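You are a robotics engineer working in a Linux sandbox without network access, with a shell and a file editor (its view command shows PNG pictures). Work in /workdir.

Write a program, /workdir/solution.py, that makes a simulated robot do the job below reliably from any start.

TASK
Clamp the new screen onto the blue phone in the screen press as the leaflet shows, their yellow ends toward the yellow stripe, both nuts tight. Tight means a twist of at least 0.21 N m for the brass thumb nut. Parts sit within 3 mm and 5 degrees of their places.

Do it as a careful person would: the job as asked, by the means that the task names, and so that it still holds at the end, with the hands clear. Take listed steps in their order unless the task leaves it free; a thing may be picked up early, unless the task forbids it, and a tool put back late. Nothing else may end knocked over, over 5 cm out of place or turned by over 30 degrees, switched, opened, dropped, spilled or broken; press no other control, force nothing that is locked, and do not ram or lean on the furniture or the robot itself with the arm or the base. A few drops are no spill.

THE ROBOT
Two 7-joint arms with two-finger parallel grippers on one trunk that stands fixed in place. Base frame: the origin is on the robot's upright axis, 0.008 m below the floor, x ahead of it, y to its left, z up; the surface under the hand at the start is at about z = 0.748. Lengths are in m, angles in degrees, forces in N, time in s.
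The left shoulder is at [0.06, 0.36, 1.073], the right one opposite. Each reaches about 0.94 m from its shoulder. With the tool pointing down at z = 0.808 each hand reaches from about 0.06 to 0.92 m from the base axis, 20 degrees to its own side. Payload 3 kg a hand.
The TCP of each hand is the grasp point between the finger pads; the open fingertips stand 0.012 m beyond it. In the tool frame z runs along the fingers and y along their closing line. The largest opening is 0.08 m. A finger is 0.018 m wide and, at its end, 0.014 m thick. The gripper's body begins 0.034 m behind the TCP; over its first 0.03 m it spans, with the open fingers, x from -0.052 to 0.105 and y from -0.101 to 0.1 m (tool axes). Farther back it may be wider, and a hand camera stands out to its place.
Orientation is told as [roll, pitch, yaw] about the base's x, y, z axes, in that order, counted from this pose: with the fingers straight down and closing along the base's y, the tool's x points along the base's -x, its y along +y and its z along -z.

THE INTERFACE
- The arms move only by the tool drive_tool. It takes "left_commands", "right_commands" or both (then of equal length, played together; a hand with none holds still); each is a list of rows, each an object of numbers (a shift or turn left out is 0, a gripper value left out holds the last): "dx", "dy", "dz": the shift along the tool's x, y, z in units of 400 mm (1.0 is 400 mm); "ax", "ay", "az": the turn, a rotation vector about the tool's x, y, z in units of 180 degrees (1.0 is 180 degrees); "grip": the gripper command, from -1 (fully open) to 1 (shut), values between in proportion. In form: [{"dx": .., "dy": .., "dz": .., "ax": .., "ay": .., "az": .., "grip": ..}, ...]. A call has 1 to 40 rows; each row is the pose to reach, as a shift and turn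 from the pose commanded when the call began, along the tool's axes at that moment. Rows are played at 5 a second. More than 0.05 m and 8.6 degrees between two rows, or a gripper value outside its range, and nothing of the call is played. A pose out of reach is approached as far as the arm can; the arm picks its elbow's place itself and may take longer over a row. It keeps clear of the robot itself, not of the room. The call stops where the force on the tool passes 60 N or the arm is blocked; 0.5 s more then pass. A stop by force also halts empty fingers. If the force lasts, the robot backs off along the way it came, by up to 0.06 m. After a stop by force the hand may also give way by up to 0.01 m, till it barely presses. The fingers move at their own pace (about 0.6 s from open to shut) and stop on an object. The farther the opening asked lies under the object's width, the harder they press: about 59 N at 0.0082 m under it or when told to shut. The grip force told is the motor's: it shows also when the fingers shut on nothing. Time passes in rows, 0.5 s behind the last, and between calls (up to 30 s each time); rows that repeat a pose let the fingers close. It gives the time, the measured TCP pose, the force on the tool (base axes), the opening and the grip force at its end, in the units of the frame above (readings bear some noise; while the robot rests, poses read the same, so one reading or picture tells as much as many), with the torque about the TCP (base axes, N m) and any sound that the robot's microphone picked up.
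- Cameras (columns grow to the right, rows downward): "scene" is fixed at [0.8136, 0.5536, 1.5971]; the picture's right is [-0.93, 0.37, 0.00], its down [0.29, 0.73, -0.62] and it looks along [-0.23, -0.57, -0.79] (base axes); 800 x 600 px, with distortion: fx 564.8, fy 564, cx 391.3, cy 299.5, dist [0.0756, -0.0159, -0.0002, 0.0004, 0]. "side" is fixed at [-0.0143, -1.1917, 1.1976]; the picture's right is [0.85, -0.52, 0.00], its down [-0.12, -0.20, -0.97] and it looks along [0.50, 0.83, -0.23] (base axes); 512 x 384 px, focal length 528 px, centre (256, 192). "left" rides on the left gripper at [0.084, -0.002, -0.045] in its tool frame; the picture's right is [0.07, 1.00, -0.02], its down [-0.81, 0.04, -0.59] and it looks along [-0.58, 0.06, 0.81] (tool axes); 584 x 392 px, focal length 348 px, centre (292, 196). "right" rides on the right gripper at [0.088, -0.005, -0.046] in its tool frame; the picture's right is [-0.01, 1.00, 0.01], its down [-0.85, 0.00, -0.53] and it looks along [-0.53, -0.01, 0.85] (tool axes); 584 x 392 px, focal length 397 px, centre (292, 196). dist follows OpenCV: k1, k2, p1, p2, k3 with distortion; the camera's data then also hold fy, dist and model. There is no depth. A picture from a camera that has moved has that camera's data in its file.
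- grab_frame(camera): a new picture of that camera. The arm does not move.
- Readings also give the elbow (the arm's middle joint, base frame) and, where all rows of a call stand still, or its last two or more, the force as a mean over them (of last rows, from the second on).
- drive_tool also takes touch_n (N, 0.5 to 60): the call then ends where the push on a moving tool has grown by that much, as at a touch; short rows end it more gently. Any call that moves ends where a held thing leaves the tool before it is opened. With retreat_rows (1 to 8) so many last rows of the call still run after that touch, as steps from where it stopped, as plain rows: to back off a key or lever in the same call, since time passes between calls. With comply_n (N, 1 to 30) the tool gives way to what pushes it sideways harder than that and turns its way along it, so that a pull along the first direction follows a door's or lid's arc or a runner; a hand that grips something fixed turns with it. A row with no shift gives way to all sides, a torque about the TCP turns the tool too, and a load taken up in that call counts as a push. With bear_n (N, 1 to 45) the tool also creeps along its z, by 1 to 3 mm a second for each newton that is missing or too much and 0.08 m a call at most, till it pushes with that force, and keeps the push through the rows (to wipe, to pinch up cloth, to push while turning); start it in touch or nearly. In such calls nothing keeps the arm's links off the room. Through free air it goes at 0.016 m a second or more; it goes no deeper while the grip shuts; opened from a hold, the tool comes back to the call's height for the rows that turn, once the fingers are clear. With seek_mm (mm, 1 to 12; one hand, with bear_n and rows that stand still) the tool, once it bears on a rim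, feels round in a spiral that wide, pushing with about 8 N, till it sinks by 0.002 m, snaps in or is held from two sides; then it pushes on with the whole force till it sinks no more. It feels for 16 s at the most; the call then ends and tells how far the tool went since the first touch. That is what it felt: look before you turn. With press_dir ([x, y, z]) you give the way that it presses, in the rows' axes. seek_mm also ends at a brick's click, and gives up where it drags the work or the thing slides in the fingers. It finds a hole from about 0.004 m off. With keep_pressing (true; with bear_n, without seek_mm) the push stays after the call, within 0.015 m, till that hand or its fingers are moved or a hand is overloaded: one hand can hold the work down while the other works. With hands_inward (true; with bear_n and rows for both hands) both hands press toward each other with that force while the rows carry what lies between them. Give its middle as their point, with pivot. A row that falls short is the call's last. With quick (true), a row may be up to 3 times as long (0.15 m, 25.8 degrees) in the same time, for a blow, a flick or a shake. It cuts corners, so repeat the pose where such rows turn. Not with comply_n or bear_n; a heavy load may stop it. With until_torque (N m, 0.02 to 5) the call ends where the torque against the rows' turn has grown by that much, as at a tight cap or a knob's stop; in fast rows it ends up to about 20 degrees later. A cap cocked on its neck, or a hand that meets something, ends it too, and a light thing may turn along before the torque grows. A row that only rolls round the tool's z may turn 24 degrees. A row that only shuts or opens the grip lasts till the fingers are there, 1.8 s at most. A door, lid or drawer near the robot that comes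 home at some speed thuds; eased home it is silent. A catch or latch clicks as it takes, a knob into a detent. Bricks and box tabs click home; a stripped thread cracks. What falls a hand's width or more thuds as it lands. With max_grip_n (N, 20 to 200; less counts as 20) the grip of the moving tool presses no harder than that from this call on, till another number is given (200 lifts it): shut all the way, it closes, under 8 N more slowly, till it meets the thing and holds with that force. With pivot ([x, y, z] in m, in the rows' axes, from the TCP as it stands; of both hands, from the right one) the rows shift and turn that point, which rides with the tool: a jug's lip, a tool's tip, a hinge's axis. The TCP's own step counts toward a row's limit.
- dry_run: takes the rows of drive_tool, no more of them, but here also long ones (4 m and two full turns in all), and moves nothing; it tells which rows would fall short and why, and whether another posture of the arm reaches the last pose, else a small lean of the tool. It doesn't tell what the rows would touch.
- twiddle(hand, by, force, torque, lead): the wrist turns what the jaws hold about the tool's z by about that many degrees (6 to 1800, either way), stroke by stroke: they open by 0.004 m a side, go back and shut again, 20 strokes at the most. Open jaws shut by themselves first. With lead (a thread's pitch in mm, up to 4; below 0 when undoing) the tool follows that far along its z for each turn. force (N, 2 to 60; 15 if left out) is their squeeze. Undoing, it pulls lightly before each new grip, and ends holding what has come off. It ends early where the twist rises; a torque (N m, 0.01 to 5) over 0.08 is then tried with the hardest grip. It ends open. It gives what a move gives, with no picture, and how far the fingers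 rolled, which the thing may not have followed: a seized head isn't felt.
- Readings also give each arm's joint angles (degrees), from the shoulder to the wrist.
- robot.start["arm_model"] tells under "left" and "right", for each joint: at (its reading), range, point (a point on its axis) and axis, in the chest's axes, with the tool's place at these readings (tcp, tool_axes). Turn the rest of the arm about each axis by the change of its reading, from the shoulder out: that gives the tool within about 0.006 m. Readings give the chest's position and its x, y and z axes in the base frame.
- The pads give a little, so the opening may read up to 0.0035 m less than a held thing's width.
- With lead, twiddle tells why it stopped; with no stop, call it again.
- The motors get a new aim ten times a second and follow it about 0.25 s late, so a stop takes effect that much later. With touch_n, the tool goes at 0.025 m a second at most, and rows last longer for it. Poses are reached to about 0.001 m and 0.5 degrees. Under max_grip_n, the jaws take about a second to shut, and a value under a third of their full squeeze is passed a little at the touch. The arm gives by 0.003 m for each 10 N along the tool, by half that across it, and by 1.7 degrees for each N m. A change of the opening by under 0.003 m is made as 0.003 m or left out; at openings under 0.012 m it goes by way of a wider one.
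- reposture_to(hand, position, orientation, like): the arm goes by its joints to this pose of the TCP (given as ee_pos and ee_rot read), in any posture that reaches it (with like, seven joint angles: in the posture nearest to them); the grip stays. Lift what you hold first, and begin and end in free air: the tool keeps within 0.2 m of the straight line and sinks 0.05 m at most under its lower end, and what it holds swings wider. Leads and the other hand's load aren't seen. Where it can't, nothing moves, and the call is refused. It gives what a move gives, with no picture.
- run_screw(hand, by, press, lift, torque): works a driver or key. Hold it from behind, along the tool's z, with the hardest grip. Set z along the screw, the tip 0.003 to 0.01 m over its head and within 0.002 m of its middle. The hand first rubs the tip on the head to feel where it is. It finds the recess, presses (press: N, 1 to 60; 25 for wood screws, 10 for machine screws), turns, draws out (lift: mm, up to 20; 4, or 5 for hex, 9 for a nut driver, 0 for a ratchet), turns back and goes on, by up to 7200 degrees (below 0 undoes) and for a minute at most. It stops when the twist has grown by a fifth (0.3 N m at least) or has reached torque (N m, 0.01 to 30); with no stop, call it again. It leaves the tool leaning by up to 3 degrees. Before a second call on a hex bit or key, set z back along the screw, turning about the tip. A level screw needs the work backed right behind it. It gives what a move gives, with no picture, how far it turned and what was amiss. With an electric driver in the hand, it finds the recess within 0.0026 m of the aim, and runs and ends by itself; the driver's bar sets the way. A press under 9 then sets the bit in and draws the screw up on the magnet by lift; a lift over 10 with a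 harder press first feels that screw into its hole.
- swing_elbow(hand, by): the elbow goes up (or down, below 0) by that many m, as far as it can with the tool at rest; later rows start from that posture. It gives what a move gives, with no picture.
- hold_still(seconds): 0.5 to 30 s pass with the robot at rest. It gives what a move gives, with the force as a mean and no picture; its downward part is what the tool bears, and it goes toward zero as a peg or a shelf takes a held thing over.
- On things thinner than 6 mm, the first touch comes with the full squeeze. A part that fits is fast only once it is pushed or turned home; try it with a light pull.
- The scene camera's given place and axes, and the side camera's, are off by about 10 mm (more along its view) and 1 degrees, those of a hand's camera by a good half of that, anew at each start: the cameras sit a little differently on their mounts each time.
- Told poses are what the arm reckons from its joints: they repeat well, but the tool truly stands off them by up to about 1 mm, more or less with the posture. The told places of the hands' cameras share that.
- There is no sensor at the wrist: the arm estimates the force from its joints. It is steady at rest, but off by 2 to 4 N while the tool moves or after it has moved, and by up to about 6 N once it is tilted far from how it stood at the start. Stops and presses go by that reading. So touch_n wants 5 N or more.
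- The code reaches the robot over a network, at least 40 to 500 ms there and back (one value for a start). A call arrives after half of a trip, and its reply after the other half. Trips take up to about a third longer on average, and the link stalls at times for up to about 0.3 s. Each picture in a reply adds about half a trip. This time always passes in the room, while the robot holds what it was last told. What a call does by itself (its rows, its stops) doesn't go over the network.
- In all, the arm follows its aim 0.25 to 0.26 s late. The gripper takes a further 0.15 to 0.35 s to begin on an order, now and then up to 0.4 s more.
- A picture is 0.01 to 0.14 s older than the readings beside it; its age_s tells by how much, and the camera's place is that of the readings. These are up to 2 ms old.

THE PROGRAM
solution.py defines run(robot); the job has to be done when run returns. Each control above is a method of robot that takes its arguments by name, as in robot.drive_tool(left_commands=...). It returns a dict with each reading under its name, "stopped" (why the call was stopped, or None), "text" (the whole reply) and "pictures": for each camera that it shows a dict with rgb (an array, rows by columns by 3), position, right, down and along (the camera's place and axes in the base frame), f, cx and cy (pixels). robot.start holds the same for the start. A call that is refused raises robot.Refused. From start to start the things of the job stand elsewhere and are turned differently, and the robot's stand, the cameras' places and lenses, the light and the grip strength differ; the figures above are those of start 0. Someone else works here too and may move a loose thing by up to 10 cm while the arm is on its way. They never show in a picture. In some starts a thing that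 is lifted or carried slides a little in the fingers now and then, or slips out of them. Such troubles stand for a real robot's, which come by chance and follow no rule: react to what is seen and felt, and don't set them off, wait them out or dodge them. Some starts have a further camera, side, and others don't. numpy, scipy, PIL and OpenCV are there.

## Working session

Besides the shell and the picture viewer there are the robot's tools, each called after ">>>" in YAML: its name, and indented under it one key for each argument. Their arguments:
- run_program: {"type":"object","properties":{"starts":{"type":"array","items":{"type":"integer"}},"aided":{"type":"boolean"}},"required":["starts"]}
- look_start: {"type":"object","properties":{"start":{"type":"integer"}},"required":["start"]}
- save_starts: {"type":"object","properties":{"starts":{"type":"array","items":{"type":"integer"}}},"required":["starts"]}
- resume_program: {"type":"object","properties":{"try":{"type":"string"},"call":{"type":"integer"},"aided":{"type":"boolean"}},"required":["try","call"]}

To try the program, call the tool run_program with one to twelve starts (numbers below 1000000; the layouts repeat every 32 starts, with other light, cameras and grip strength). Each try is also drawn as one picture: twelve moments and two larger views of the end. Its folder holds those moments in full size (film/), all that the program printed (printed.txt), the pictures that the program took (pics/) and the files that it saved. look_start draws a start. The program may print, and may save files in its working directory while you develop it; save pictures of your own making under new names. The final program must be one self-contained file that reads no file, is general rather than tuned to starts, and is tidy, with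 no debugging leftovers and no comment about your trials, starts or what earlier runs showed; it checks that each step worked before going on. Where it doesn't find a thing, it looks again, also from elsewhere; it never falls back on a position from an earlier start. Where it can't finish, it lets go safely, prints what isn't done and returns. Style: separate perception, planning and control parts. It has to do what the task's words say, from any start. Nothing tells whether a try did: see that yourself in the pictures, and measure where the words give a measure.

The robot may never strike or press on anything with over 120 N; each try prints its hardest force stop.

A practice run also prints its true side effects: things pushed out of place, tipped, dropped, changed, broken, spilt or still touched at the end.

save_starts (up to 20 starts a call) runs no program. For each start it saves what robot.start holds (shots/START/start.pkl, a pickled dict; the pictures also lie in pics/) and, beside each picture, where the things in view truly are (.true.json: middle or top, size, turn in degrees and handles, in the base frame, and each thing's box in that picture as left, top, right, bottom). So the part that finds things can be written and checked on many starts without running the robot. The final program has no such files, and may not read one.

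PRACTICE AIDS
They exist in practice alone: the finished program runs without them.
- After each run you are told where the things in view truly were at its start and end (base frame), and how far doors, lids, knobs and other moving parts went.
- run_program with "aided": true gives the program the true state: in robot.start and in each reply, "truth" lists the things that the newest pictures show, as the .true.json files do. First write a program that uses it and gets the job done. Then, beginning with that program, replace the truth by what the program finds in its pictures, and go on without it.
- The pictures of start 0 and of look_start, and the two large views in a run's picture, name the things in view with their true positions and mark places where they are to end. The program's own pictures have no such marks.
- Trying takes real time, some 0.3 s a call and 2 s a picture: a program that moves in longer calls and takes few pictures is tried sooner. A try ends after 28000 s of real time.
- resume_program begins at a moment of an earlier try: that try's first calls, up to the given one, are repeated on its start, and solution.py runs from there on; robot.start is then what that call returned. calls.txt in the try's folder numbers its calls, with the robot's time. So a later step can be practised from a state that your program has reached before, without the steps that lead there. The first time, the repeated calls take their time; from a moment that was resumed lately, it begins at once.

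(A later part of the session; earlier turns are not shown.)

```bash
cd /workdir && cat src/35_grasp.py
```

```text
# =============================================================================
# Planning: grips and moves of parts
# =============================================================================

@dataclass
class Line:
    """A line across a part along which the jaws can close, in nominal millimetres."""
    x: float
    y: float
    yaw: float
    width: float
    cost: float = 0.0
    most_tilt: float = 45.0


@dataclass
class Handling:
    """How one kind of part is held and set down."""
    lines: list
    floors: dict        # heights of the fingertips above its underside (mm), with their costs
    force: float        # the squeeze (N)
    most_lean: int      # by how much it may go into its seat aslant
    most_drop: float    # from how far above its seat it may be let go


def across(width, offsets):
    return [Line(x, 0, 0, width, (x / 28) ** 2) for x in offsets]


HANDLING = {
    STOP: Handling([Line(0, 8.5, 90, 31.1), Line(8.5, 0, 0, 31.1), Line(0, 0, 45, 44.0, 3),
                    Line(-12, 8.5, 0, 14.25, 2, 10), Line(8.5, -12, 90, 14.25, 2, 10)],
                   {3: 0, 6: 0.3, 9: 1}, 40, 6, 5 * MM),
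    PHONE: Handling(across(58, range(-30, 31, 10)), {1.5: 0, 4: 1.5}, 30, 21, 8 * MM),
    SCREEN: Handling(across(58, range(-16, 17, 8)), {-1.5: 0, 0.7: 3}, 20, 21, 8 * MM),
    PAD: Handling(across(56, range(-30, 31, 10)), {2: 0}, 20, 21, 6 * MM),
    BAR: Handling(across(48, range(-60, 61, 15)), {2: 0}, 50, 9, 14 * MM),
    NUT: Handling([Line(0, 0, 0, 27.5)], {3: 0}, 35, 0, 0.0),
}
TILTS = range(-45, 46, 5)   # of the tool about its closing line
FINGER_GAP = 3.5 * MM       # between each open finger and the part
TIP_GAP, HAND_GAP = 0.5 * MM, 3 * MM    # under the fingertips and under the hand
SECOND_MOVE_COST = 5.0


@dataclass
class Grip:
    pose: np.ndarray    # of the tool, in the part's frame
    yaw: float
    width: float
    cost: float


def grip_pose(line_pose, tilt, floor, top):
    """The tool, tilted about its closing line, with the pads on a band of these heights."""
    sine, cosine = np.sin(np.radians(tilt)), np.cos(np.radians(tilt))
    band = (floor + top) / 2
    back = 12 * MM + (9 * MM * abs(sine) - (band - floor)) / cosine
    return line_pose @ shift(z=band) @ FINGERS_DOWN @ turn(y=tilt) @ shift(z=-back)


def pinches(part):
    """Yield the grips that hold a part between the jaws."""
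    handling, unit_length = HANDLING[part.shape], MM * part.scale
    flips = (0, 180) if len(part.shape.twins) == 1 else (0,)
    for line, flip, floor, tilt in itertools.product(handling.lines, flips, handling.floors, TILTS):
        if abs(tilt) <= line.most_tilt:
            yaw = line.yaw + flip
            line_pose = shift(line.x * unit_length, line.y * unit_length) @ turn(z=yaw)
            yield Grip(grip_pose(line_pose, tilt, floor * unit_length, part.size[2]), yaw,
                       line.width * unit_length,
                       line.cost + handling.floors[floor] + (tilt / 22) ** 2)


def level_pinches(part):
    """Yield the grips that close level on a part that lies aslant or on a wrong face."""
    corners = carry(part.model, part.shape.corners)
    yaws = sorted({*part.shape.twins, 180})
    for line, yaw in itertools.product(HANDLING[part.shape].lines, yaws):
        closing = (part.pose @ turn(z=line.yaw + yaw))[:3, 1]
        if abs(closing[2]) < (0.15 if part.shape is NUT else 0.5):
            centre = carry(part.model, part.shape.middle + (line.x * MM, line.y * MM, 0))[0]
            line_pose = shift(*centre) @ turn(z=np.degrees(np.arctan2(-closing[0], closing[1])))
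            span = line.width * MM * part.scale
            width = span * norm(closing[:2]) + part.size[2] * abs(closing[2])
            depth = min(centre[2] - corners[:, 2].min(), (part.size[2] + span * abs(closing[2])) / 2)
            for tilt, floor in itertools.product(TILTS, (-2, 1, 4)):
                pose = grip_pose(line_pose, tilt, floor * MM - depth, depth)
                yield Grip(inv(part.pose) @ pose, line.yaw + yaw, width,
                           line.cost + (tilt / 22) ** 2 + 10 * abs(closing[2]) + floor / part.size[2] * 5 * MM)


def pushes(part):
    """Yield the grips that set both fingertips, side by side, just behind one edge of a part."""
    floor, top = -3 * MM if part.shape is SCREEN else 2 * MM, part.size[2]
    for yaw, flip, tilt in itertools.product(range(0, 360, 90), (0, 180), TILTS):
        slant = np.radians(abs(tilt))
        behind = (part.size[yaw // 90 % 2] / 2 + FINGER_GAP
                  + 9 * MM / np.cos(slant) + (top - floor) / 2 * np.tan(slant))
        line_pose = turn(z=yaw) @ shift(x=-behind) @ turn(z=flip)
        yield Grip(grip_pose(line_pose, tilt, floor, top), yaw, 0.15 * part.size[1], (tilt / 22) ** 2)


def rib_grips(rest):
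    """Yield the grips that hold the rest by a rib."""
    for rib, y, flip, tilt in itertools.product(
            rest.shape.solids[1:], np.linspace(-0.075, 0.075, 11), (90, 270), TILTS):
        line_pose = shift(rib[:, 0].mean(), y) @ turn(z=flip)
        yield Grip(grip_pose(line_pose, tilt, 8 * MM, rest.size[2]), flip,
                   (RIB_WIDTH + 8) * MM, (tilt / 22) ** 2)


@dataclass
class Rating:
    """Tool poses that take or leave a part at one place, and their costs, grip by grip."""
    costs: np.ndarray
    tools: np.ndarray

    def of_best_variants(self):
        best = self.costs.argmin(axis=0), np.arange(self.costs.shape[1])
        return Rating(self.costs[best], self.tools[best])


class Grasping:
    """The ways in which one hand can take and leave parts of one shape."""

    def __init__(self, reach, mount, part, grips):
        self.reach, self.part, self.hand = reach, part, hand_points(mount)
        self.grips = [grip for grip in grips if self.spares_part(grip)]
        self.costs = np.array([grip.cost for grip in self.grips])
        self.poses = np.array([grip.pose for grip in self.grips])
        self.fingers = np.array([finger_points(grip.width, grip.width + 2 * FINGER_GAP)
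                                 for grip in self.grips])
        self.twins = np.array([turn(z=twin) for twin in part.shape.twins])

    def spares_part(self, grip):
        """Whether all of the hand but its fingers stays off the part."""
        from_middle = carry(grip.pose, self.hand) - self.part.shape.middle * self.part.scale
        return (abs(from_middle) - self.part.size / 2).max(axis=1).min() > HAND_GAP

    def rate(self, room, tools, costs=0.0, most_rise=0.0):
        """Rate tool poses (variants by grips), each raised as far as the room demands."""
        costs = costs + self.reach.strain(tools)
        reached = np.nonzero(np.isfinite(costs))
        poses = tools[reached]
        fingers, hand = carry(poses, self.fingers[reached[1]]), carry(poses, self.hand)
        forearm = forearm_points(poses, self.reach.posture(poses))
        rise = np.max([TIP_GAP - room.headroom(fingers, room.SNUG),
                       HAND_GAP - room.headroom(hand, room.SAFE),
                       3 * HAND_GAP - room.headroom(forearm, room.WIDE)], axis=0).clip(0)
        crowding = (0.5 * (room.headroom(fingers, room.SAFE) < -rise)
                    + 0.8 * (room.headroom(hand, room.WIDE) < -rise))
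        costs[reached] += np.where(rise > most_rise, np.inf, crowding + rise / (3 * MM))
        tools[reached + (2, 3)] += rise
        return Rating(costs, tools)

    def rate_taking(self, room, pose):
        return self.rate(room, pose @ self.twins[:, None] @ self.poses).of_best_variants()

    def rate_pushing(self, room, pose, yaw):
        costs = np.array([0.0 if grip.yaw == yaw else np.inf for grip in self.grips])
        return self.rate(room, pose @ self.poses[None], costs).of_best_variants()

    def rate_leaving(self, room, seat):
        handling = HANDLING[self.part.shape]
        leans = np.arange(-handling.most_lean, handling.most_lean + 1, 3)
        leaning = np.array([[self.leaning(lean, grip.yaw) for grip in self.grips] for lean in leans])
        tools = seat @ self.twins[:, None, None] @ leaning @ self.poses
        costs = np.tile(abs(leans) * 6 / max(handling.most_lean, 1), len(self.twins))
        rating = self.rate(room, np.concatenate(tools), costs[:, None], handling.most_drop)
        return rating.of_best_variants()

    def rate_laying(self, room, place, taking):
        """Rate poses that lay a part down as nearly right way up as the hand can tilt."""
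        lines = np.array([turn(z=grip.yaw) @ FINGERS_DOWN for grip in self.grips])
        own = inv(lines) @ self.poses
        wanted = np.degrees(np.arctan2(own[:, 0, 2], own[:, 2, 2]))
        tilts = [[turn(y=tilt) for tilt in wanted.clip(-most, most)] for most in (45, 35, 25, 15)]
        tools = place @ lines @ np.array(tilts)
        models = tools @ inv(self.poses) @ scaling(self.part.scale)
        anchors = carry(models, self.part.shape.middle[None])[..., 0, :]
        anchors[..., 2] = carry(models, self.part.shape.corners)[..., 2].min(axis=-1)
        tools[..., :3, 3] += place_of(place) - anchors
        costs = np.where(np.isfinite(taking.costs), tilt_of(tools @ inv(self.poses)) / 3, np.inf)
        return self.rate(room, tools, costs, 8 * MM).of_best_variants()

    def leaning(self, lean, yaw):
        """The part with one gripped side raised, resting on the edge of the other."""
        middle = shift(*self.part.shape.middle * self.part.scale) @ turn(z=yaw)
        pose = middle @ turn(x=lean) @ inv(middle)
        return shift(z=-carry(pose, self.part.shape.corners * self.part.scale)[:, 2].min()) @ pose


SEATING, SETTING_ASIDE, PUSHING, SLIDING = "seat", "set aside", "push", "slide"


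@dataclass
class Move:
    """One hand brings a part into its seat or, on the way there, to another place."""
    kind: str
    side: str
    part: Thing
    goal: np.ndarray        # the part's pose afterwards
    width: float
    taking: np.ndarray      # the tool's poses
    leaving: np.ndarray
    cost: float


def cheapest_move(kind, grasping, part, goal, taking, leaving):
    costs = grasping.costs + taking.costs + leaving.costs
    best = costs.argmin()
    return Move(kind, grasping.reach.side, part, goal, grasping.grips[best].width,
                taking.tools[best], leaving.tools[best], costs[best])


def by_cost(move):
    return move.cost


def is_free(room, part, pose):
    return room.headroom(carry(pose, part_points(part)), room.SNUG) > -3 * MM


def spare_places(bench, room, part):
    """Poses, on the rest or on bare bench before the press, where a part can wait."""
    radius = norm(part.size[:2]) / 2
    spots = carry(bench.press.pose, lattice(range(-210, 301, 30), range(110, 261, 30), (0,)))
    spots[:, 2] = bench.z
    free = np.full(len(spots), 0.17)
    for ring in np.arange(0.16, -0.001, -0.01):
        height = np.clip(ring - radius - 0.04, 2 * MM, 0.03)
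        around = spots[:, None] + at_height(circle(ring / MM, corners=48), height / MM)
        free[room.headroom(around, room.SAFE) < 0] = ring
    chosen = []
    for index in np.argsort(0.15 * abs(spots[:, 1]) - free):
        apart = all(norm(spots[index] - other) > 0.1 for other in chosen)
        if len(chosen) < 4 and free[index] > part.size[1] / 2 + 0.02 and apart:
            chosen.append(spots[index])
    yaws = yaw_of(bench.press.pose) + np.arange(0, 360 // len(part.shape.twins), 45)
    places = [shift(*spot) @ turn(z=yaw) for spot in chosen for yaw in yaws]
    if bench.rest and part.shape in (PHONE, SCREEN):
        ribs = bench.rest.pose @ shift(z=REST_HEIGHT * MM * part.scale)
        places += [ribs @ shift(y=y) @ turn(z=yaw) for y in (-0.045, 0.045) for yaw in (0, 180)]
    return [place for place in places if is_free(room, part, place)]


def push_ways(bench, room, part):
    """Yield (direction in the part's frame, end pose) for pushes with nothing in the way."""
    for yaw in range(0, 360, 90):
        for length in np.arange(0.02, 0.17, 0.02):
            end = part.pose @ shift(*turn(z=yaw)[:3, 0] * length)
            if not (bench.bears(end) and is_free(room, part, end)):
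                break
            yield yaw, end


def slide_ways(bench):
    """Yield the poses to which the rest can be slid with what lies on it."""
    load = [bench.rest, *bench.riders]
    room = bench.room(*load)
    for yaw in range(90, 271, 30):
        for length in np.arange(0.02, 0.17, 0.02):
            slide = shift(*turn(z=yaw)[:3, 0] * length)
            if not all(is_free(room, thing, slide @ thing.pose) for thing in load):
                break
            yield slide @ bench.rest.pose


def plan_slides(bench, hands, goals):
    """Yield the cheapest move that slides the rest to each of these poses."""
    rest = bench.rest
    graspings = [Grasping(*hand, rest, rib_grips(rest)) for hand in hands]
    takings = [(hand, hand.rate_taking(bench.room(rest), rest.pose)) for hand in graspings]
    room = bench.room(rest, *bench.riders)
    for goal in goals:
        yield min((cheapest_move(SLIDING, hand, rest, goal, taking, hand.rate_taking(room, goal))
                   for hand, taking in takings), key=by_cost)


class MovePlanner:
    """Chooses the moves that bring the parts of one shape into their seats."""

    def __init__(self, bench, hands, shape):
        sample = Thing(shape, np.eye(4), bench.press.scale)
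        self.bench, self.hands, self.shape = bench, hands, shape
        self.pinching = [Grasping(*hand, sample, pinches(sample)) for hand in hands]
        self.pushing = [Grasping(*hand, sample, pushes(sample)) for hand in hands]

    def next_move(self):
        """The best move; a part that lies aslant or on the press comes first."""
        parts = self.bench.lying(self.shape)
        aslant = [part for part in parts if tilt_of(part.pose) >= ASLANT]
        parts = [part for part in parts if self.bench.is_over_press(part.middle)] or parts
        best = self.righting(aslant[0]) if aslant else self.seating(parts)
        if not aslant and best.cost > 1.5 * SECOND_MOVE_COST:
            detours = [move for part in parts for move in self.detours(part, best.goal)]
            best = min([best, *detours], key=by_cost)
        if not np.isfinite(best.cost):
            self.bench.forget(best.part)
            raise Setback(f"no hand can bring the {self.shape.name} to its seat")
        return best

    def righting(self, part):
        room = self.bench.room(part)
        moves = []
        for hand in (Grasping(*hand, part, level_pinches(part)) for hand in self.hands):
            taking = hand.rate(room, part.pose @ hand.poses[None]).of_best_variants()
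            moves += [cheapest_move(SETTING_ASIDE, hand, part, place, taking,
                                    hand.rate_laying(room, place, taking))
                      for place in spare_places(self.bench, room, part)]
        return min(moves, key=by_cost)

    def seating(self, parts):
        """The cheapest move in the best pairing of loose parts with free seats."""
        moves = []
        for part in parts:
            room = self.bench.room(part)
            takings = [(hand, hand.rate_taking(room, part.pose)) for hand in self.pinching]
            moves.append([
                min((cheapest_move(SEATING, hand, part, seat, taking, hand.rate_leaving(room, seat))
                     for hand, taking in takings), key=by_cost)
                for seat in self.bench.free_seats(self.shape)])
        pairs = linear_sum_assignment([[min(move.cost, 100) for move in row] for row in moves])
        return min((moves[i][j] for i, j in zip(*pairs)), key=by_cost)

    def detours(self, part, seat):
        """Yield first moves after which a new grip brings the part to the seat."""
        room = self.bench.room(part)
        leavings = [(hand, hand.rate_leaving(room, seat)) for hand in self.pinching]

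        def onward(place, room=room, third_move=4 * SECOND_MOVE_COST):
            return SECOND_MOVE_COST + min(
                min(hand.costs + hand.rate_taking(room, place).costs + leaving.costs.clip(0, third_move))
                for hand, leaving in leavings)

        takings = [(hand, hand.rate_taking(room, part.pose)) for hand in self.pinching]
        for place in spare_places(self.bench, room, part):
            move = min((cheapest_move(SETTING_ASIDE, hand, part, place, taking,
                                      hand.rate_taking(room, place))
                        for hand, taking in takings), key=by_cost)
            yield replace(move, cost=move.cost + onward(place, third_move=np.inf))
        for yaw, place in push_ways(self.bench, room, part):
            move = min((cheapest_move(PUSHING, hand, part, place,
                                      hand.rate_pushing(room, part.pose, yaw),
                                      hand.rate_pushing(room, place, yaw))
                        for hand in self.pushing), key=by_cost)
            yield replace(move, cost=move.cost + onward(place) + SECOND_MOVE_COST)
        if self.bench.rest and part in self.bench.riders:
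            for move in plan_slides(self.bench, self.hands, slide_ways(self.bench)):
                after = copy.copy(self.bench)
                after.relocate(after.rest, move.goal)
                rider = after.lying(part.shape)[0]
                cost = move.cost + onward(rider.pose, after.room(rider)) + SECOND_MOVE_COST
                yield replace(move, cost=cost + distance(rider.pose, part.pose) / 0.03)


@dataclass
class Stroke:
    """The arc through which one hand turns a nut clockwise, again and again."""
    side: str
    tools: np.ndarray
    width: float
    cost: float


def turning_grips(nut):
    """Yield the grips whose pads cover a nut's head all the way down its thread."""
    for tilt in TILTS:
        yield Grip(grip_pose(np.eye(4), tilt, 3 * MM, nut.size[2] + 9 * MM), 0, nut.size[1],
                   (tilt / 22) ** 2)


def plan_stroke(room, hands, nut):
    """The easiest stroke, of less than half a turn, for a nut as it will sit when done up."""
    step = 8
    circuit = np.array([nut.pose @ turn(z=-yaw) for yaw in np.arange(0, 540, step)])
    strokes = []
    for reach, mount in hands:
        hand = Grasping(reach, mount, nut, turning_grips(nut))
        rating = hand.rate(room, circuit[:, None] @ hand.poses)
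        for steps in range(3, 22, 2):
            worst = sliding_window_view(rating.costs, steps + 1, axis=0).max(axis=-1)
            costs = hand.costs + worst + 600 / (steps * step)
            first, grip = np.unravel_index(costs.argmin(), costs.shape)
            strokes.append(Stroke(reach.side, rating.tools[first:first + steps + 1, grip],
                                  nut.size[1], costs.min()))
    best = min(strokes, key=by_cost)
    if not np.isfinite(best.cost):
        raise Setback("no hand has room to turn the nut")
    return best
```

```bash
cd /workdir && cat src/40_control.py src/45_rig.py
```

```text
# =============================================================================
# Control: one arm
# =============================================================================

def told_tool_pose(readings, side):
    pose = shift(*readings[f"{side}_ee_pos"])
    pose[:3, :3] = Rotation.from_euler("xyz", readings[f"{side}_ee_rot"], degrees=True).as_matrix()
    return pose @ FINGERS_DOWN


def in_steps(start, poses):
    """The same way, filled in so that no step is longer than a row may be."""
    steps = []
    for end in poses:
        size = max(distance(start, end) / 0.04, angle_between(start, end) / 8.4)
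        if size > 1e-3:
            count = int(size) + 1
            steps += [blend(start, end, (i + 1) / count) for i in range(count)]
        start = end
    return steps


class Arm:
    """One arm with its gripper and camera, driven in poses of the base frame."""

    ROWS_PER_CALL = 21      # keeps the turn of one call under half a circle

    def __init__(self, robot, side):
        self.robot, self.side = robot, side
        self.readings = robot.start
        self.reach = Reach(side, robot.start)
        self.told_aim = told_tool_pose(robot.start, side)
        self.camera = HandCamera(robot.start["pictures"][side], self.told_aim)
        self.easy_joints = self.reading("joint angles")
        self.load = None    # the part in the jaws, in the tool's frame

    def reading(self, name):
        return np.asarray(self.readings[f"{self.side}_{name}"], float)

    @property
    def pose(self):
        return self.camera.arm_error @ told_tool_pose(self.readings, self.side)

    @property
    def aim(self):
        """The pose last commanded, from which the rows of the next call count."""
        return self.camera.arm_error @ self.told_aim

    @aim.setter
    def aim(self, pose):
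        self.told_aim = inv(self.camera.arm_error) @ pose

    @property
    def opening(self):
        return float(self.reading("opening"))

    @property
    def roll(self):
        return self.reading("joint angles")[6]

    @property
    def is_contorted(self):
        return abs(self.reading("joint angles")[[0, 2]]).max() > 80

    @property
    def body(self):
        """Points on the hand, its fingers and its load, in the tool's frame."""
        points = [hand_points(self.camera.mount), finger_points(self.opening, self.opening)]
        if self.load:
            sagged = shift(z=6 * MM) @ self.load.pose
            points.append(carry(sagged, part_points(self.load)))
        return np.vstack(points)

    def look(self):
        picture = self.robot.grab_frame(camera=self.side)["pictures"][self.side]
        return View(picture, self.camera, self.opening)

    def send(self, rows, **options):
        self.readings = self.robot.drive_tool(**{f"{self.side}_commands": rows}, **options)
        return self.readings["stopped"]

    def row(self, pose):
        step = inv(self.aim) @ pose
        values = np.r_[place_of(step) / 0.4, Rotation.from_matrix(step[:3, :3]).as_rotvec() / np.pi]
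        return dict(zip(("dx", "dy", "dz", "ax", "ay", "az"), values.tolist()))

    def follow(self, poses, in_contact=False, **options):
        """Drive through these poses; returns why the arm stopped early, or None.

        The commanded pose can't be read. It is kept here, and drawn toward the
        measured pose whenever nothing pushes the tool off it.
        """
        steps = in_steps(self.aim, poses)
        for first in range(0, len(steps), self.ROWS_PER_CALL):
            leg = steps[first:first + self.ROWS_PER_CALL]
            stopped = self.send([self.row(pose) for pose in leg], **options)
            if stopped or distance(self.pose, leg[-1]) > 6 * MM \
                    or angle_between(self.pose, leg[-1]) > 3:
                self.aim = self.pose
                return stopped or "it fell short"
            trust = 0.0 if in_contact else 0.35 if distance(self.pose, leg[-1]) < 2 * MM else 1.0
            self.aim = blend(leg[-1], self.pose, trust)
        return None

    def go(self, poses):
        stopped = self.follow(poses)
        if stopped:
            self.reach.missed.append(poses[-1])
            raise Setback(f"the {self.side} arm stopped: {stopped}")

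    def rise(self, height):
        self.follow([shift(z=height) @ self.aim])

    def feel_toward(self, goal, slow=0.02, touch=7.0):
        """Go straight for the goal, the last part slowly; returns how far short a touch left it."""
        length = max(distance(self.aim, goal), 0.1 * MM)
        marks = np.r_[np.arange(0, min(slow, length), 2.5 * MM), np.arange(slow, length, 5 * MM)]
        poses = [blend(goal, self.aim, mark / length) for mark in marks[::-1]]
        self.follow(poses, in_contact=True, touch_n=touch)
        return distance(self.pose, goal)

    def feel_round(self):
        """Bear down lightly and feel round in a spiral for a way in."""
        self.send([self.row(self.aim)] * 2, bear_n=8, seek_mm=5, press_dir=(-self.aim[2, :3]).tolist())
        self.aim = self.pose

    def unwind(self):
        """Take the easiest posture that leaves the tool where it is."""
        with suppress(self.robot.Refused):
            self.readings = self.robot.reposture_to(
                hand=self.side, position=self.reading("ee_pos").tolist(),
                orientation=self.reading("ee_rot").tolist(), like=self.easy_joints.tolist())
            self.aim = self.pose

    def open(self, opening=FULL_OPENING):
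        self.send([{"grip": 1 - 2 * min(opening, FULL_OPENING) / FULL_OPENING}])
        self.load = None

    def shut(self, force):
        for _ in range(3):
            self.send([{"grip": 1.0}], max_grip_n=force)
            if self.reading("grip_force") > min(0.5 * force, 30):
                return


# =============================================================================
# Control: getting about the bench and looking
# =============================================================================

ROUGH_PLATE_Z = 0.748 + PLATE_HEIGHT * MM / 2

# Rounds of stations high over each hand's own half of the bench: x, y, z and pitch.
NEAR_ROUND = ((0.42, 0.14, 1.08, 22), (0.56, 0.14, 1.09, 14), (0.70, 0.14, 1.10, 5),
              (0.70, 0.42, 1.10, 5), (0.56, 0.42, 1.09, 14))
WIDE_ROUND = ((0.36, 0.10, 1.10, 8), (0.62, 0.02, 1.14, 25), (0.72, 0.28, 1.14, 32),
              (0.58, 0.54, 1.14, 25), (0.36, 0.54, 1.10, 8))
CALIBRATION_YAWS = (-50, 20, 90, 160)


class Rig:
    """Both arms, of which one rests while the other works, and what they have seen."""

    def __init__(self, robot):
        self.arms = {side: Arm(robot, side) for side in SIDES}
        self.bench = None

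    @property
    def hands(self):
        return [(arm.reach, arm.camera.mount) for arm in self.arms.values()]

    def nearest_arms(self, point):
        return sorted(self.arms.values(), key=lambda arm: norm(arm.reach.shoulder - point))

    def drive(self, arm, goal):
        arm.go(plan_route(self.bench.room(), arm.reach, arm.aim, arm.roll, goal, arm.body))

    def park(self, *arms):
        for arm in arms or self.arms.values():
            if distance(arm.aim, arm.reach.resting) > 0.01:
                self.drive(arm, arm.reach.resting)
            if arm.is_contorted:
                arm.unwind()

    def travel(self, arm, goal):
        self.park(*(other for other in self.arms.values() if other is not arm))
        self.drive(arm, goal)

    def look_at(self, arm, target, range_, yaw, leeway=90):
        self.travel(arm, plan_viewpoint(self.bench.room(), arm.reach, arm.camera.mount,
                                        target, range_, yaw, leeway))
        view = arm.look()
        for shape in TALL_THINGS:
            self.bench.note([view], shape)
        return view

    def look_over(self, arm, thing, tool):
        """A view of a thing from above, with the hand turned about as this tool pose is."""
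        return self.look_at(arm, thing.middle, 0.14 + 0.5 * max(thing.size), lean_and_yaw(tool)[1])

    def look_round(self, arm, target, range_, yaws=(-50, 50, 150)):
        """Views of one spot from several sides, as far as the arm gets there."""
        views = []
        for yaw in yaws:
            with suppress(Setback):
                views.append(self.look_at(arm, target, range_, -yaw * arm.reach.sense, leeway=30))
        return views

    def survey(self, stations):
        """Views of the whole bench, from well above everything on it."""
        def visit(arm, goal):
            arm.follow(sweep(arm.aim, goal, spin_between(arm.reach, arm.roll, goal)))
            return arm.look()

        if self.bench:
            self.park()
        views = [visit(arm, arm.reach.resting) for arm in self.arms.values()]
        for arm in self.arms.values():
            views += [visit(arm, arm.reach.on_own_side(*station)) for station in stations]
            arm.go(sweep(arm.aim, arm.reach.resting))
        return views

    def get_bearings(self):
        """Find the press and all else, and calibrate both cameras on close views of the press."""
        views = [arm.look() for arm in self.arms.values()]
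        for stations in (NEAR_ROUND, WIDE_ROUND):
            views += self.survey(stations)
            press = calibrate_on_press(views, ROUGH_PLATE_Z)
            if press:
                break
        else:
            raise Unfinished("the screen press was not found")
        self.bench = Bench(press, views)
        for arm in self.arms.values():
            views += self.look_round(arm, place_of(press.model @ shift(x=0.03)), 0.23, CALIBRATION_YAWS)
        self.bench = Bench(calibrate_on_press(views, self.bench.level(0)) or press, views)

    def search(self, shape):
        """Look for a lacking part: round the spot where it was last, then all over."""
        bench, lacking = self.bench, self.bench.lacking(shape)
        views = []
        if shape in bench.last_known:
            last = bench.last_known[shape]
            spot = np.r_[last.middle[:2], bench.level(0)]
            for arm in self.nearest_arms(spot):
                views += self.look_round(arm, spot, 0.2 + 0.4 * last.size[0])
                if len(views) > 1:
                    bench.note_fallen(views, shape)
                if bench.lacking(shape) < lacking:
                    return
        for stations in (NEAR_ROUND, WIDE_ROUND):
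            views = self.survey(stations)
            for note in (bench.note, bench.note_fallen):
                note(views, shape)
                if bench.lacking(shape) < lacking:
                    return
```

```bash
cd /workdir && cat src/50_job.py; cat tmp/dev.py tmp/inject.py tmp/s.sh tmp/ed.py
```

```text
# =============================================================================
# Control: handling the parts
# =============================================================================

HOVER = 0.045           # how far over a grip the hand stops and feels its way down
JAMMED = 2.5 * MM       # a touch that comes this much too early has met something else


class Transfer:
    """One planned move, carried out with a check after each stage."""

    def __init__(self, rig, move):
        self.rig, self.bench, self.arm = rig, rig.bench, rig.arms[move.side]
        self.move, self.name = move, move.part.shape.name
        self.opening = move.width + 2 * FINGER_GAP

    def carry_out(self):
        move, arm = self.move, self.arm
        if arm.is_contorted:
            self.rig.park(arm)
        arm.open(self.opening)
        part = self.size_up()
        taking = self.tool_at(part)
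        if arm.feel_toward(taking) > JAMMED:
            arm.reach.missed.append(taking)
            raise Setback(f"the fingers met something beside the {self.name}")
        if move.kind in (PUSHING, SLIDING):
            self.drag()
        else:
            self.grip(part, taking)
            self.set_down(move.leaving @ inv(move.taking) @ move.part.pose)
            self.inspect(part.at(move.goal))

    def tool_at(self, part):
        return part.pose @ inv(self.move.part.pose) @ self.move.taking

    def size_up(self):
        """Look at the part from above, then from close by; returns it as it truly lies."""
        views = [self.rig.look_over(self.arm, self.move.part, self.move.taking)]
        self.rig.travel(self.arm, shift(z=HOVER) @ self.tool_at(self.still_there(views)))
        return self.still_there(views + [self.arm.look()])

    def still_there(self, views):
        planned = self.move.part
        is_part = planned.shape in KIT
        spread = AT_ANY_HEIGHT if is_part and len(views) > 1 else LYING_FLAT
        part = fit_thing(planned, views, spread, (12, 6, 3, 2))
        support = fit_thing(part, views[-1:], reaches=(4, 2), least_shown=0.2).support
        if support < (0.5 if is_part else 0.2):
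            if is_part:
                self.bench.forget(planned)
            else:
                self.bench.note_rest(views)
            raise Setback(f"the {self.name} is no longer where it was")
        if not is_near(part, planned.pose, 4 * MM, 5):
            self.bench.relocate(planned, part.pose)
            raise Setback(f"the {self.name} has shifted")
        return part

    def drag(self):
        """Push a part, or slide the rest, along what it lies on."""
        move, arm = self.move, self.arm
        start = place_of(arm.aim)
        if move.kind == SLIDING:
            arm.shut(25)
        arm.feel_toward(shift(*place_of(move.leaving) - place_of(move.taking)) @ arm.aim, 0, 15)
        self.bench.relocate(move.part, shift(*place_of(arm.aim)[:2] - start[:2]) @ move.part.pose)
        self.let_go()

    def grip(self, part, taking):
        arm = self.arm
        arm.shut(HANDLING[part.shape].force)
        self.bench.forget(self.move.part)
        x, _, z = place_of(inv(arm.pose) @ taking)
        arm.load = part.at(shift(x, 0, z) @ inv(taking) @ part.pose)
        self.check_hold()

    def check_hold(self):
        if not 0.7 * self.move.width < self.arm.opening < self.move.width + 4 * MM:
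            raise Setback(f"the jaws don't hold the {self.name}")

    def see_load(self, expected, spread):
        """The part in the tool's frame, as the hand's own camera shows it."""
        tool = self.arm.pose
        upright = shift(*place_of(tool)) @ turn(z=yaw_of(tool @ turn(z=90)) - 90)
        view = self.arm.look()
        seen = max((fit_thing(expected.at(shift(z=-sag) @ tool @ expected.pose), [view], spread,
                              (12, 6, 3, 2), 0.15, upright) for sag in (0, 4 * MM, 8 * MM)),
                   key=by_support)
        return replace(seen, pose=inv(tool) @ seen.pose)

    def set_down(self, release):
        """Carry the part to this pose and let go, allowing for any slide in the jaws.

        Seen so close, a part's pose has a bias; its change since the grip has none.
        """
        arm, gripped = self.arm, self.arm.load
        at_first = self.see_load(gripped, IN_THE_JAWS)
        arm.go([shift(z=0.015) @ arm.aim])
        room = self.bench.room()
        lift = 0.016 - room.headroom(carry(release, part_points(gripped)), room.SAFE)
        self.rig.travel(arm, shift(z=lift) @ release @ inv(gripped.pose))
        for _ in range(3):
            self.check_hold()
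            now = self.see_load(at_first, SAGGING)
            has_slid = min(at_first.support, now.support) > 0.5 \
                and not is_near(now, at_first.pose, 1.5 * MM, 3)
            arm.load = gripped.at(now.pose @ inv(at_first.pose) @ gripped.pose) if has_slid else gripped
            if self.lower(release @ inv(arm.load.pose), lift):
                break
            arm.rise(0.012)
        else:
            arm.reach.missed.append(arm.pose)
            raise Setback(f"the {self.name} does not go down into its place")
        self.let_go()

    def lower(self, leaving, lift):
        """Go down to this tool pose, feeling round if the part catches; returns whether it got there."""
        arm = self.arm
        if distance(arm.aim, shift(z=lift) @ leaving) > 1.5 * MM:
            arm.go([shift(z=lift) @ leaving])
        arm.feel_toward(leaving, slow=lift)
        self.check_hold()
        if self.move.kind != SEATING:
            return True
        if arm.pose[2, 3] - leaving[2, 3] > JAMMED:
            arm.feel_round()
        return arm.pose[2, 3] - leaving[2, 3] < JAMMED

    def let_go(self):
        self.arm.open(self.opening)
        self.arm.rise(HOVER)

    def inspect(self, placed):
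        """Note the part if two views show it where it was put; else it has to be sought."""
        self.bench.loose.append(placed)
        try:
            views = [self.arm.look(), self.rig.look_over(self.arm, placed, self.arm.aim)]
        finally:
            self.bench.forget(placed)
        seen = fit_thing(placed, views, ANY_WAY, (12, 6, 3, 2))
        if seen.support > 0.6 and is_near(seen, placed.pose, 2.5 * MM, ASLANT):
            self.bench.add(seen)


class Tightening:
    """Runs one nut down its thread, stroke by stroke, and does it up."""

    RUNNING_GRIP, HARDEST_GRIP = 45, 200
    # The arm's sense of twist is good to 0.15 N m, so 0.21 N m is passed with a margin.
    SEATED_TWIST, TIGHT_TWIST = 0.35, 0.55
    MOST_TURNS = 8

    def __init__(self, rig, nut):
        self.rig, self.bench, self.nut = rig, rig.bench, nut
        self.done_up = nut.at(shift(z=self.bench.level(BAR_TOP) - nut.pose[2, 3]) @ nut.pose)
        self.stroke = plan_stroke(self.bench.room(nut), rig.hands, self.done_up)
        self.arm = rig.arms[self.stroke.side]

    def carry_out(self):
        arm, tools = self.arm, self.stroke.tools
        if arm.is_contorted:
            self.rig.park(arm)
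        arm.open(self.stroke.width + 2 * FINGER_GAP)
        self.rig.travel(arm, shift(z=HOVER) @ tools[0])
        if arm.feel_toward(tools[0]) > JAMMED:
            arm.reach.missed.append(tools[0])
            raise Setback("the fingers met something beside the nut")
        for _ in range(int(self.MOST_TURNS * 360 / angle_between(tools[0], tools[-1]))):
            if self.wind(tools, self.RUNNING_GRIP, self.SEATED_TWIST) and self.nip_up():
                break
        is_tight = sum(self.nip_up() for _ in range(2)) > 0
        arm.rise(HOVER)
        if not self.is_down():
            raise Setback("the nut has not come down onto the bar")
        if not is_tight:
            raise Setback("the nut did not get tight")

    def wind(self, tools, grip, twist):
        """Turn the nut along these poses and go back; returns whether the twist ended the turn."""
        arm = self.arm
        arm.shut(grip)
        if abs(arm.opening - self.stroke.width) > 4.5 * MM:
            self.bench.forget(self.nut)
            raise Setback("the nut is not on its stud")
        stopped = arm.follow(tools[1:], in_contact=True, until_torque=twist)
        arm.open(self.stroke.width + 2 * FINGER_GAP)
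        if stopped and "torque" not in stopped:
            arm.reach.missed.append(arm.pose)
            raise Setback(f"the {arm.side} arm stopped: {stopped}")
        arm.go(tools[angle_between(tools, arm.pose).argmin()::-1])
        return bool(stopped)

    def nip_up(self):
        tools = self.stroke.tools[:7]
        slowly = [blend(one, other, share) for one, other in zip(tools, tools[1:])
                  for share in np.arange(0, 1, 0.2)]
        return self.wind(np.array(slowly), self.HARDEST_GRIP, self.TIGHT_TWIST)

    def is_down(self):
        views = [self.arm.look(), self.rig.look_over(self.arm, self.nut, self.arm.aim)]
        seen = max((fit_thing(nut, views, ON_ITS_AXIS) for nut in (self.nut, self.done_up)),
                   key=lambda fit: fit.support)
        return seen.support > 0.4 and distance(seen.pose, self.done_up.pose) < 2.5 * MM


# =============================================================================
# The job
# =============================================================================

class Job:
    """The leaflet's steps, each tried again after a setback."""

    def __init__(self, robot):
        self.rig = Rig(robot)
        self.rest_home = None   # where the rest stood before it was slid
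        self.tight = []

    @property
    def bench(self):
        return self.rig.bench

    def steps(self):
        yield "find the press and the parts", self.rig.get_bearings
        for shape, count in KIT.items():
            yield f"seat the {shape.name}{'s' * (count > 1)}", lambda shape=shape: self.install(shape)
        yield "do up both nuts", self.do_up_nuts
        yield "put the parts rest back", self.put_rest_back
        yield "take the hands clear", self.rig.park

    def persist(self, step, tries=12):
        for _ in range(tries):
            try:
                return step()
            except Setback as setback:
                print(f"Setback: {setback}")
                self.get_clear()
        raise Unfinished("there were too many setbacks")

    def get_clear(self):
        """Lay down what a hand still holds, and draw the hands up out of the work."""
        for arm in self.rig.arms.values():
            if arm.load:
                part = arm.load.at(arm.pose @ arm.load.pose)
                self.bench.forget(part)
                if arm.opening > 8 * MM:
                    arm.feel_toward(shift(z=self.bench.z - part.pose[2, 3]) @ arm.aim)
            if arm.load or arm.reading("grip_force") > 2:
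                arm.open(arm.opening + 2 * FINGER_GAP)
            if self.bench and arm.aim[2, 3] < self.bench.level(STUD_TOP + 30):
                arm.follow([shift(z=HOVER) @ arm.aim])

    def install(self, shape):
        for _ in range(6 * KIT[shape]):
            if not self.bench.free_seats(shape):
                return
            if self.bench.lacking(shape):
                self.rig.search(shape)
                if not self.bench.free_seats(shape):
                    return
            if not self.bench.lying(shape):
                raise Unfinished(f"the {shape.name} was not found")
            move = MovePlanner(self.bench, self.rig.hands, shape).next_move()
            if move.kind == SLIDING and self.rest_home is None:
                self.rest_home = move.part.pose
            Transfer(self.rig, move).carry_out()
        raise Unfinished(f"the {shape.name} does not stay in its seat")

    def do_up_nuts(self):
        self.install(NUT)
        for nut in self.bench.fitted:
            if nut.shape is NUT and nut not in self.tight:
                Tightening(self.rig, nut).carry_out()
                self.tight.append(nut)

    def put_rest_back(self):
        if self.rest_home is not None and distance(self.bench.rest.pose, self.rest_home) > 0.025:
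            move = next(plan_slides(self.bench, self.rig.hands, [self.rest_home]))
            if not np.isfinite(move.cost):
                raise Unfinished("no hand can slide the parts rest back")
            Transfer(self.rig, move).carry_out()


def run(robot):
    job = Job(robot)
    to_do = list(job.steps())
    try:
        while to_do:
            job.persist(to_do[0][1])
            to_do.pop(0)
        print("Done: the screen is clamped onto the phone and both nuts are tight.")
    except (Unfinished, robot.Refused) as reason:
        print(f"Stopped, as {reason}. Not done: {'; '.join(name for name, _ in to_do)}.")
        with suppress(Setback, robot.Refused):
            job.get_clear()
            if job.bench:
                job.rig.park()


import pickle, traceback, builtins, time, os
np.set_printoptions(precision=2, suppress=True, linewidth=200)
_run = run
_log = open('log.txt', 'w'); _t0 = time.time()
def print(*a, **k): builtins.print(' '.join(' '.join(map(str, a)).split()), file=_log, flush=True)
def L(*a): print(f'[{SPY.n} t{SPY.t:.0f}]', *a)
NAMES={'corner stop':STOP,'brass thumb nut':NUT,'red press pad':PAD,'new white screen':SCREEN,'screenless blue phone':PHONE,'black pressure bar':BAR,'cleaning alcohol bottle':BOTTLE_CAP,'cotton bud pot':POT_LID}
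class Spy:
    def __init__(s, r): s.r, s.start, s.n, s.truth, s.t, s.log = r, r.start, 0, [], 0, []
    def __getattr__(s, name):
        def call(**k):
            out = getattr(s.r, name)(**k); s.n += 1; s.t = out.get('t', s.t)
            if name == 'grab_frame': s.truth = out.get('truth') or []
            s.log.append((s.n, name, {a: b for a, b in out.items() if a != 'pictures'}))
            if out.get('stopped') and 'torque grew' not in out['stopped']: L('stop:', out['stopped'][8:90])
            if name == 'reposture_to': L('reposture', k['hand'], out[k['hand'] + '_joint angles'])
            if 'seek_mm' in k: L('seek', [l[:200] for l in out['text'].splitlines() if not l.startswith(('left_', 'right_', 'chest', 't:'))])
            for line in out['text'].splitlines():
                if 'sound' in line.lower() or 'heard' in line.lower(): L('!', line[:100])
            return out
        return call
def six(p): return np.r_[place_of(p) / MM, Rotation.from_matrix(p[:3, :3]).as_rotvec(degrees=True)].round(1)
def dif(a, b): return np.r_[(a.middle - b.middle) / MM, Rotation.from_matrix(a.pose[:3, :3] @ b.pose[:3, :3].T).as_rotvec(degrees=True)].round(1)
def vs_truth(t):
    c = [x for x in SPY.truth if NAMES.get(x['name']) is t.shape or ('rest' in x['name'] and 'rest' in t.shape.name)]
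    if not c: return ''
    x = min(c, key=lambda x: norm(x['centre'] - t.middle))
    return f"T {((x['centre'] - t.middle) / MM).round(1)} yaw {wrap(4*(x['yaw'] - yaw_of(t.pose)))/4:.0f} tilt {x.get('tilt')}"
def hook(cls, name, before=None, after=None):
    f = getattr(cls, name)
    def g(s, *a, **k):
        if before: before(s, *a)
        r = f(s, *a, **k)
        if after: after(s, r, *a)
        return r
    setattr(cls, name, g)
_fit = fit_thing
def fit_thing(thing, views, *a, **k):
    r = _fit(thing, views, *a, **k); who = traceback.extract_stack(limit=3); names = [w.name for w in who[:2]]
    for n in ('still_there', 'inspect', 'is_down'):
        if n in names: L(' ', n, len(views), dif(r, thing), f'{r.support:.2f}', vs_truth(r if n == 'still_there' else thing))
    return r
def show_bench(rig, *_):
    B = rig.bench; L('bench', place_of(B.press.pose) / MM, f'{yaw_of(B.press.pose):.1f} s{B.press.scale:.4f} z{B.z/MM:.1f} sup{B.press.support:.2f} leaf', six(inv(B.press.pose) @ B.leaflet.pose), f'{B.leaflet.scale:.2f} {B.leaflet.support:.2f}', [six(x.camera.mount_error) for x in rig.arms.values()], [six(x.camera.arm_error)[:3] for x in rig.arms.values()])
    print('  ', ' '.join(f'{t.shape.name.split()[-1]}:{t.support:.2f}' for t in B.loose + [B.rest] if t))
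def show_move(s):
    m = s.move; L('MOVE', m.kind, m.side, m.part.shape.name, (m.part.middle * 100).round(1), (place_of(m.goal) * 100).round(1), f'w{m.width/MM:.0f} cost {m.cost:.1f} tilt {180-tilt_of(m.taking):.0f} lean {tilt_of(m.leaving@inv(m.taking)@m.part.pose):.0f} drop {((m.leaving@inv(m.taking)@m.part.pose)[2,3]-m.goal[2,3])/MM:.1f}'); snapshot()
def show_stroke(s):
    t = s.stroke.tools; L('MOVE tighten', s.stroke.side, f'arc {angle_between(t[0], t[-1]):.0f} tilt {180-tilt_of(t[0]):.0f} cost {s.stroke.cost:.1f}'); s.turned = 0; snapshot()
def show_wind(s, r, tools, grip, twist):
    d = [d for n, name, d in SPY.log[-5:] if d.get('stopped')]
    a = angle_between(told_tool_pose(d[-1], s.arm.side) if r else tools[-1], tools[0]); s.turned += a
    if r or grip > 100: L('  wind', grip, r, f'{a:.0f} total {s.turned/360:.2f}')
hook(Rig, 'get_bearings', after=show_bench)
hook(Rig, 'search', before=lambda s, sh, *a: (L('SEARCH', sh.name), snapshot()), after=lambda s, r, sh, *a: L('  lacking', s.bench.lacking(sh), 'free', len(s.bench.free_seats(sh))))
_bfa = best_fit_anyhow
def best_fit_anyhow(things, views, last):
    t0 = time.process_time(); t = _bfa(things, views, last)
    L('  anyhow', len(things), len(views), f'{time.process_time()-t0:.0f}s', t and f'{(t.middle*100).round(1)} {t.support:.2f} tilt {tilt_of(t.pose):.0f} ' + vs_truth(t)); return t
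hook(Transfer, 'carry_out', before=show_move)
hook(Transfer, 'check_hold', before=lambda s: L('  holds', f'{(s.arm.opening - s.move.width)/MM:.1f}', s.arm.reading('grip_force')))
hook(Transfer, 'see_load', after=lambda s, r, *a: L('  in_hand', dif(r, a[0]), f'{r.support:.2f}', vs_truth(s.arm.load.at(s.arm.pose @ s.arm.load.pose))))
hook(Arm, 'feel_toward', after=lambda s, r, *a: L('  feel', f'{r/MM:.1f}', s.reading('wrist_force')))
hook(Tightening, 'carry_out', before=show_stroke)
hook(Tightening, 'wind', after=show_wind)
hook(Job, '__init__', before=lambda s, r: globals().update(JOB=s))
SNAPS = {}
def bench_state():
    B = JOB.bench; th = lambda t: t and (t.shape.name, t.pose, t.scale, t.shape.size)
    return B and dict(press=th(B.press), leaflet=th(B.leaflet), rest=th(B.rest), loose=[th(t) for t in B.loose], fitted=[th(t) for t in B.fitted], last=[th(t) for t in B.last_known.values()])
def snapshot(): SNAPS[SPY.n] = bench_state()
def save_state():
    st = dict(SPY.start); st['pictures'] = {s: st['pictures'][s] for s in SIDES if s in st['pictures']}
    pickle.dump(dict(start=st, log=SPY.log, cams={s: vars(a.camera) for s, a in JOB.rig.arms.items()}, bench=bench_state(), snaps=SNAPS), open('state.pkl', 'wb'))
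def run(robot):
    global SPY; SPY = Spy(robot); SPY.Refused = robot.Refused
    try: _run(SPY)
    except Exception: traceback.print_exc(file=_log); traceback.print_exc(limit=-2, file=__import__('sys').stdout); _log.flush()
    L('END real', round(time.time() - _t0)); save_state()

# drops parts on purpose, to exercise the recovery
_rng = np.random.default_rng(int(time.time() * 1000) % 2**31)
_follow = Arm.follow; _plan = {}
def _arm_drop(s, *a):
    key = s.move.part.shape; _plan['n', key] = _plan.get(('n', key), 0)
    _plan['at'] = _rng.choice([2, 2, 2, 3]) if s.move.kind == SEATING and _rng.random() < .6 and _plan['n', key] < 1 + (KIT[key] > 1) else None
    _plan['n', key] += _plan['at'] is not None
hook(Transfer, 'set_down', before=_arm_drop)
def _drop_follow(s, poses, *a, **k):
    if s.load and _plan.get('at'):
        _plan['at'] -= 1
        if not _plan['at']:
            steps = in_steps(s.aim, poses); i = max(0, len(steps) - 1 - int(_rng.random() ** 2 * len(steps))) if not k else 0
            _follow(s, steps[:i] + [blend(steps[i - 1] if i else s.aim, steps[i], _rng.random())], *a, **k)
            s.send([{'grip': 1 - 2 * (s.opening + .004) / .08}]); load = s.load
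            L('INJECT drop from', ((load.at(s.pose @ load.pose).middle - JOB.bench.press.pose[:3, 3]) / MM).round())
            _follow(s, [shift(z=.02) @ s.aim]); s.send([{'grip': 1.}])
            raise Setback('injected')
    return _follow(s, poses, *a, **k)
Arm.follow = _drop_follow
Job.do_up_nuts = lambda s: None
# short summary of the runs matching $1
for d in /workdir/runs/$1*; do echo "== $(basename $d)"; grep -v 'still_there\|holds\|in_hand\|feel\|inspect 2\|is_down\|wind\|MOVE seat\|as much as was asked\|bench \[\|stop:1\.\|MOVE tighten\|it sank\|SEARCH\|injected\|lacking 0\|arm stopped: stopped' $d/log.txt | sed -E "s/ t[0-9]+\]/]/; s/\[.(left|right) joints.*touch://" | cut -c1-${2:-150} | head -${3:-14}; done
def sub(f,a,b):
    import glob
    f=glob.glob(f'/workdir/src/{f}*')[0] if not f.startswith(('/','tmp')) else f
    s=open(f).read(); assert s.count(a)>=1,(f,a); open(f,'w').write(s.replace(a,b))
def between(f,a,b,new):
    import glob
    f=glob.glob(f'/workdir/src/{f}*')[0] if not f.startswith(('/','tmp')) else f
    s=open(f).read(); i=s.index(a); j=s.index(b,i+1) if b else len(s); open(f,'w').write(s[:i]+new+s[j:])
```

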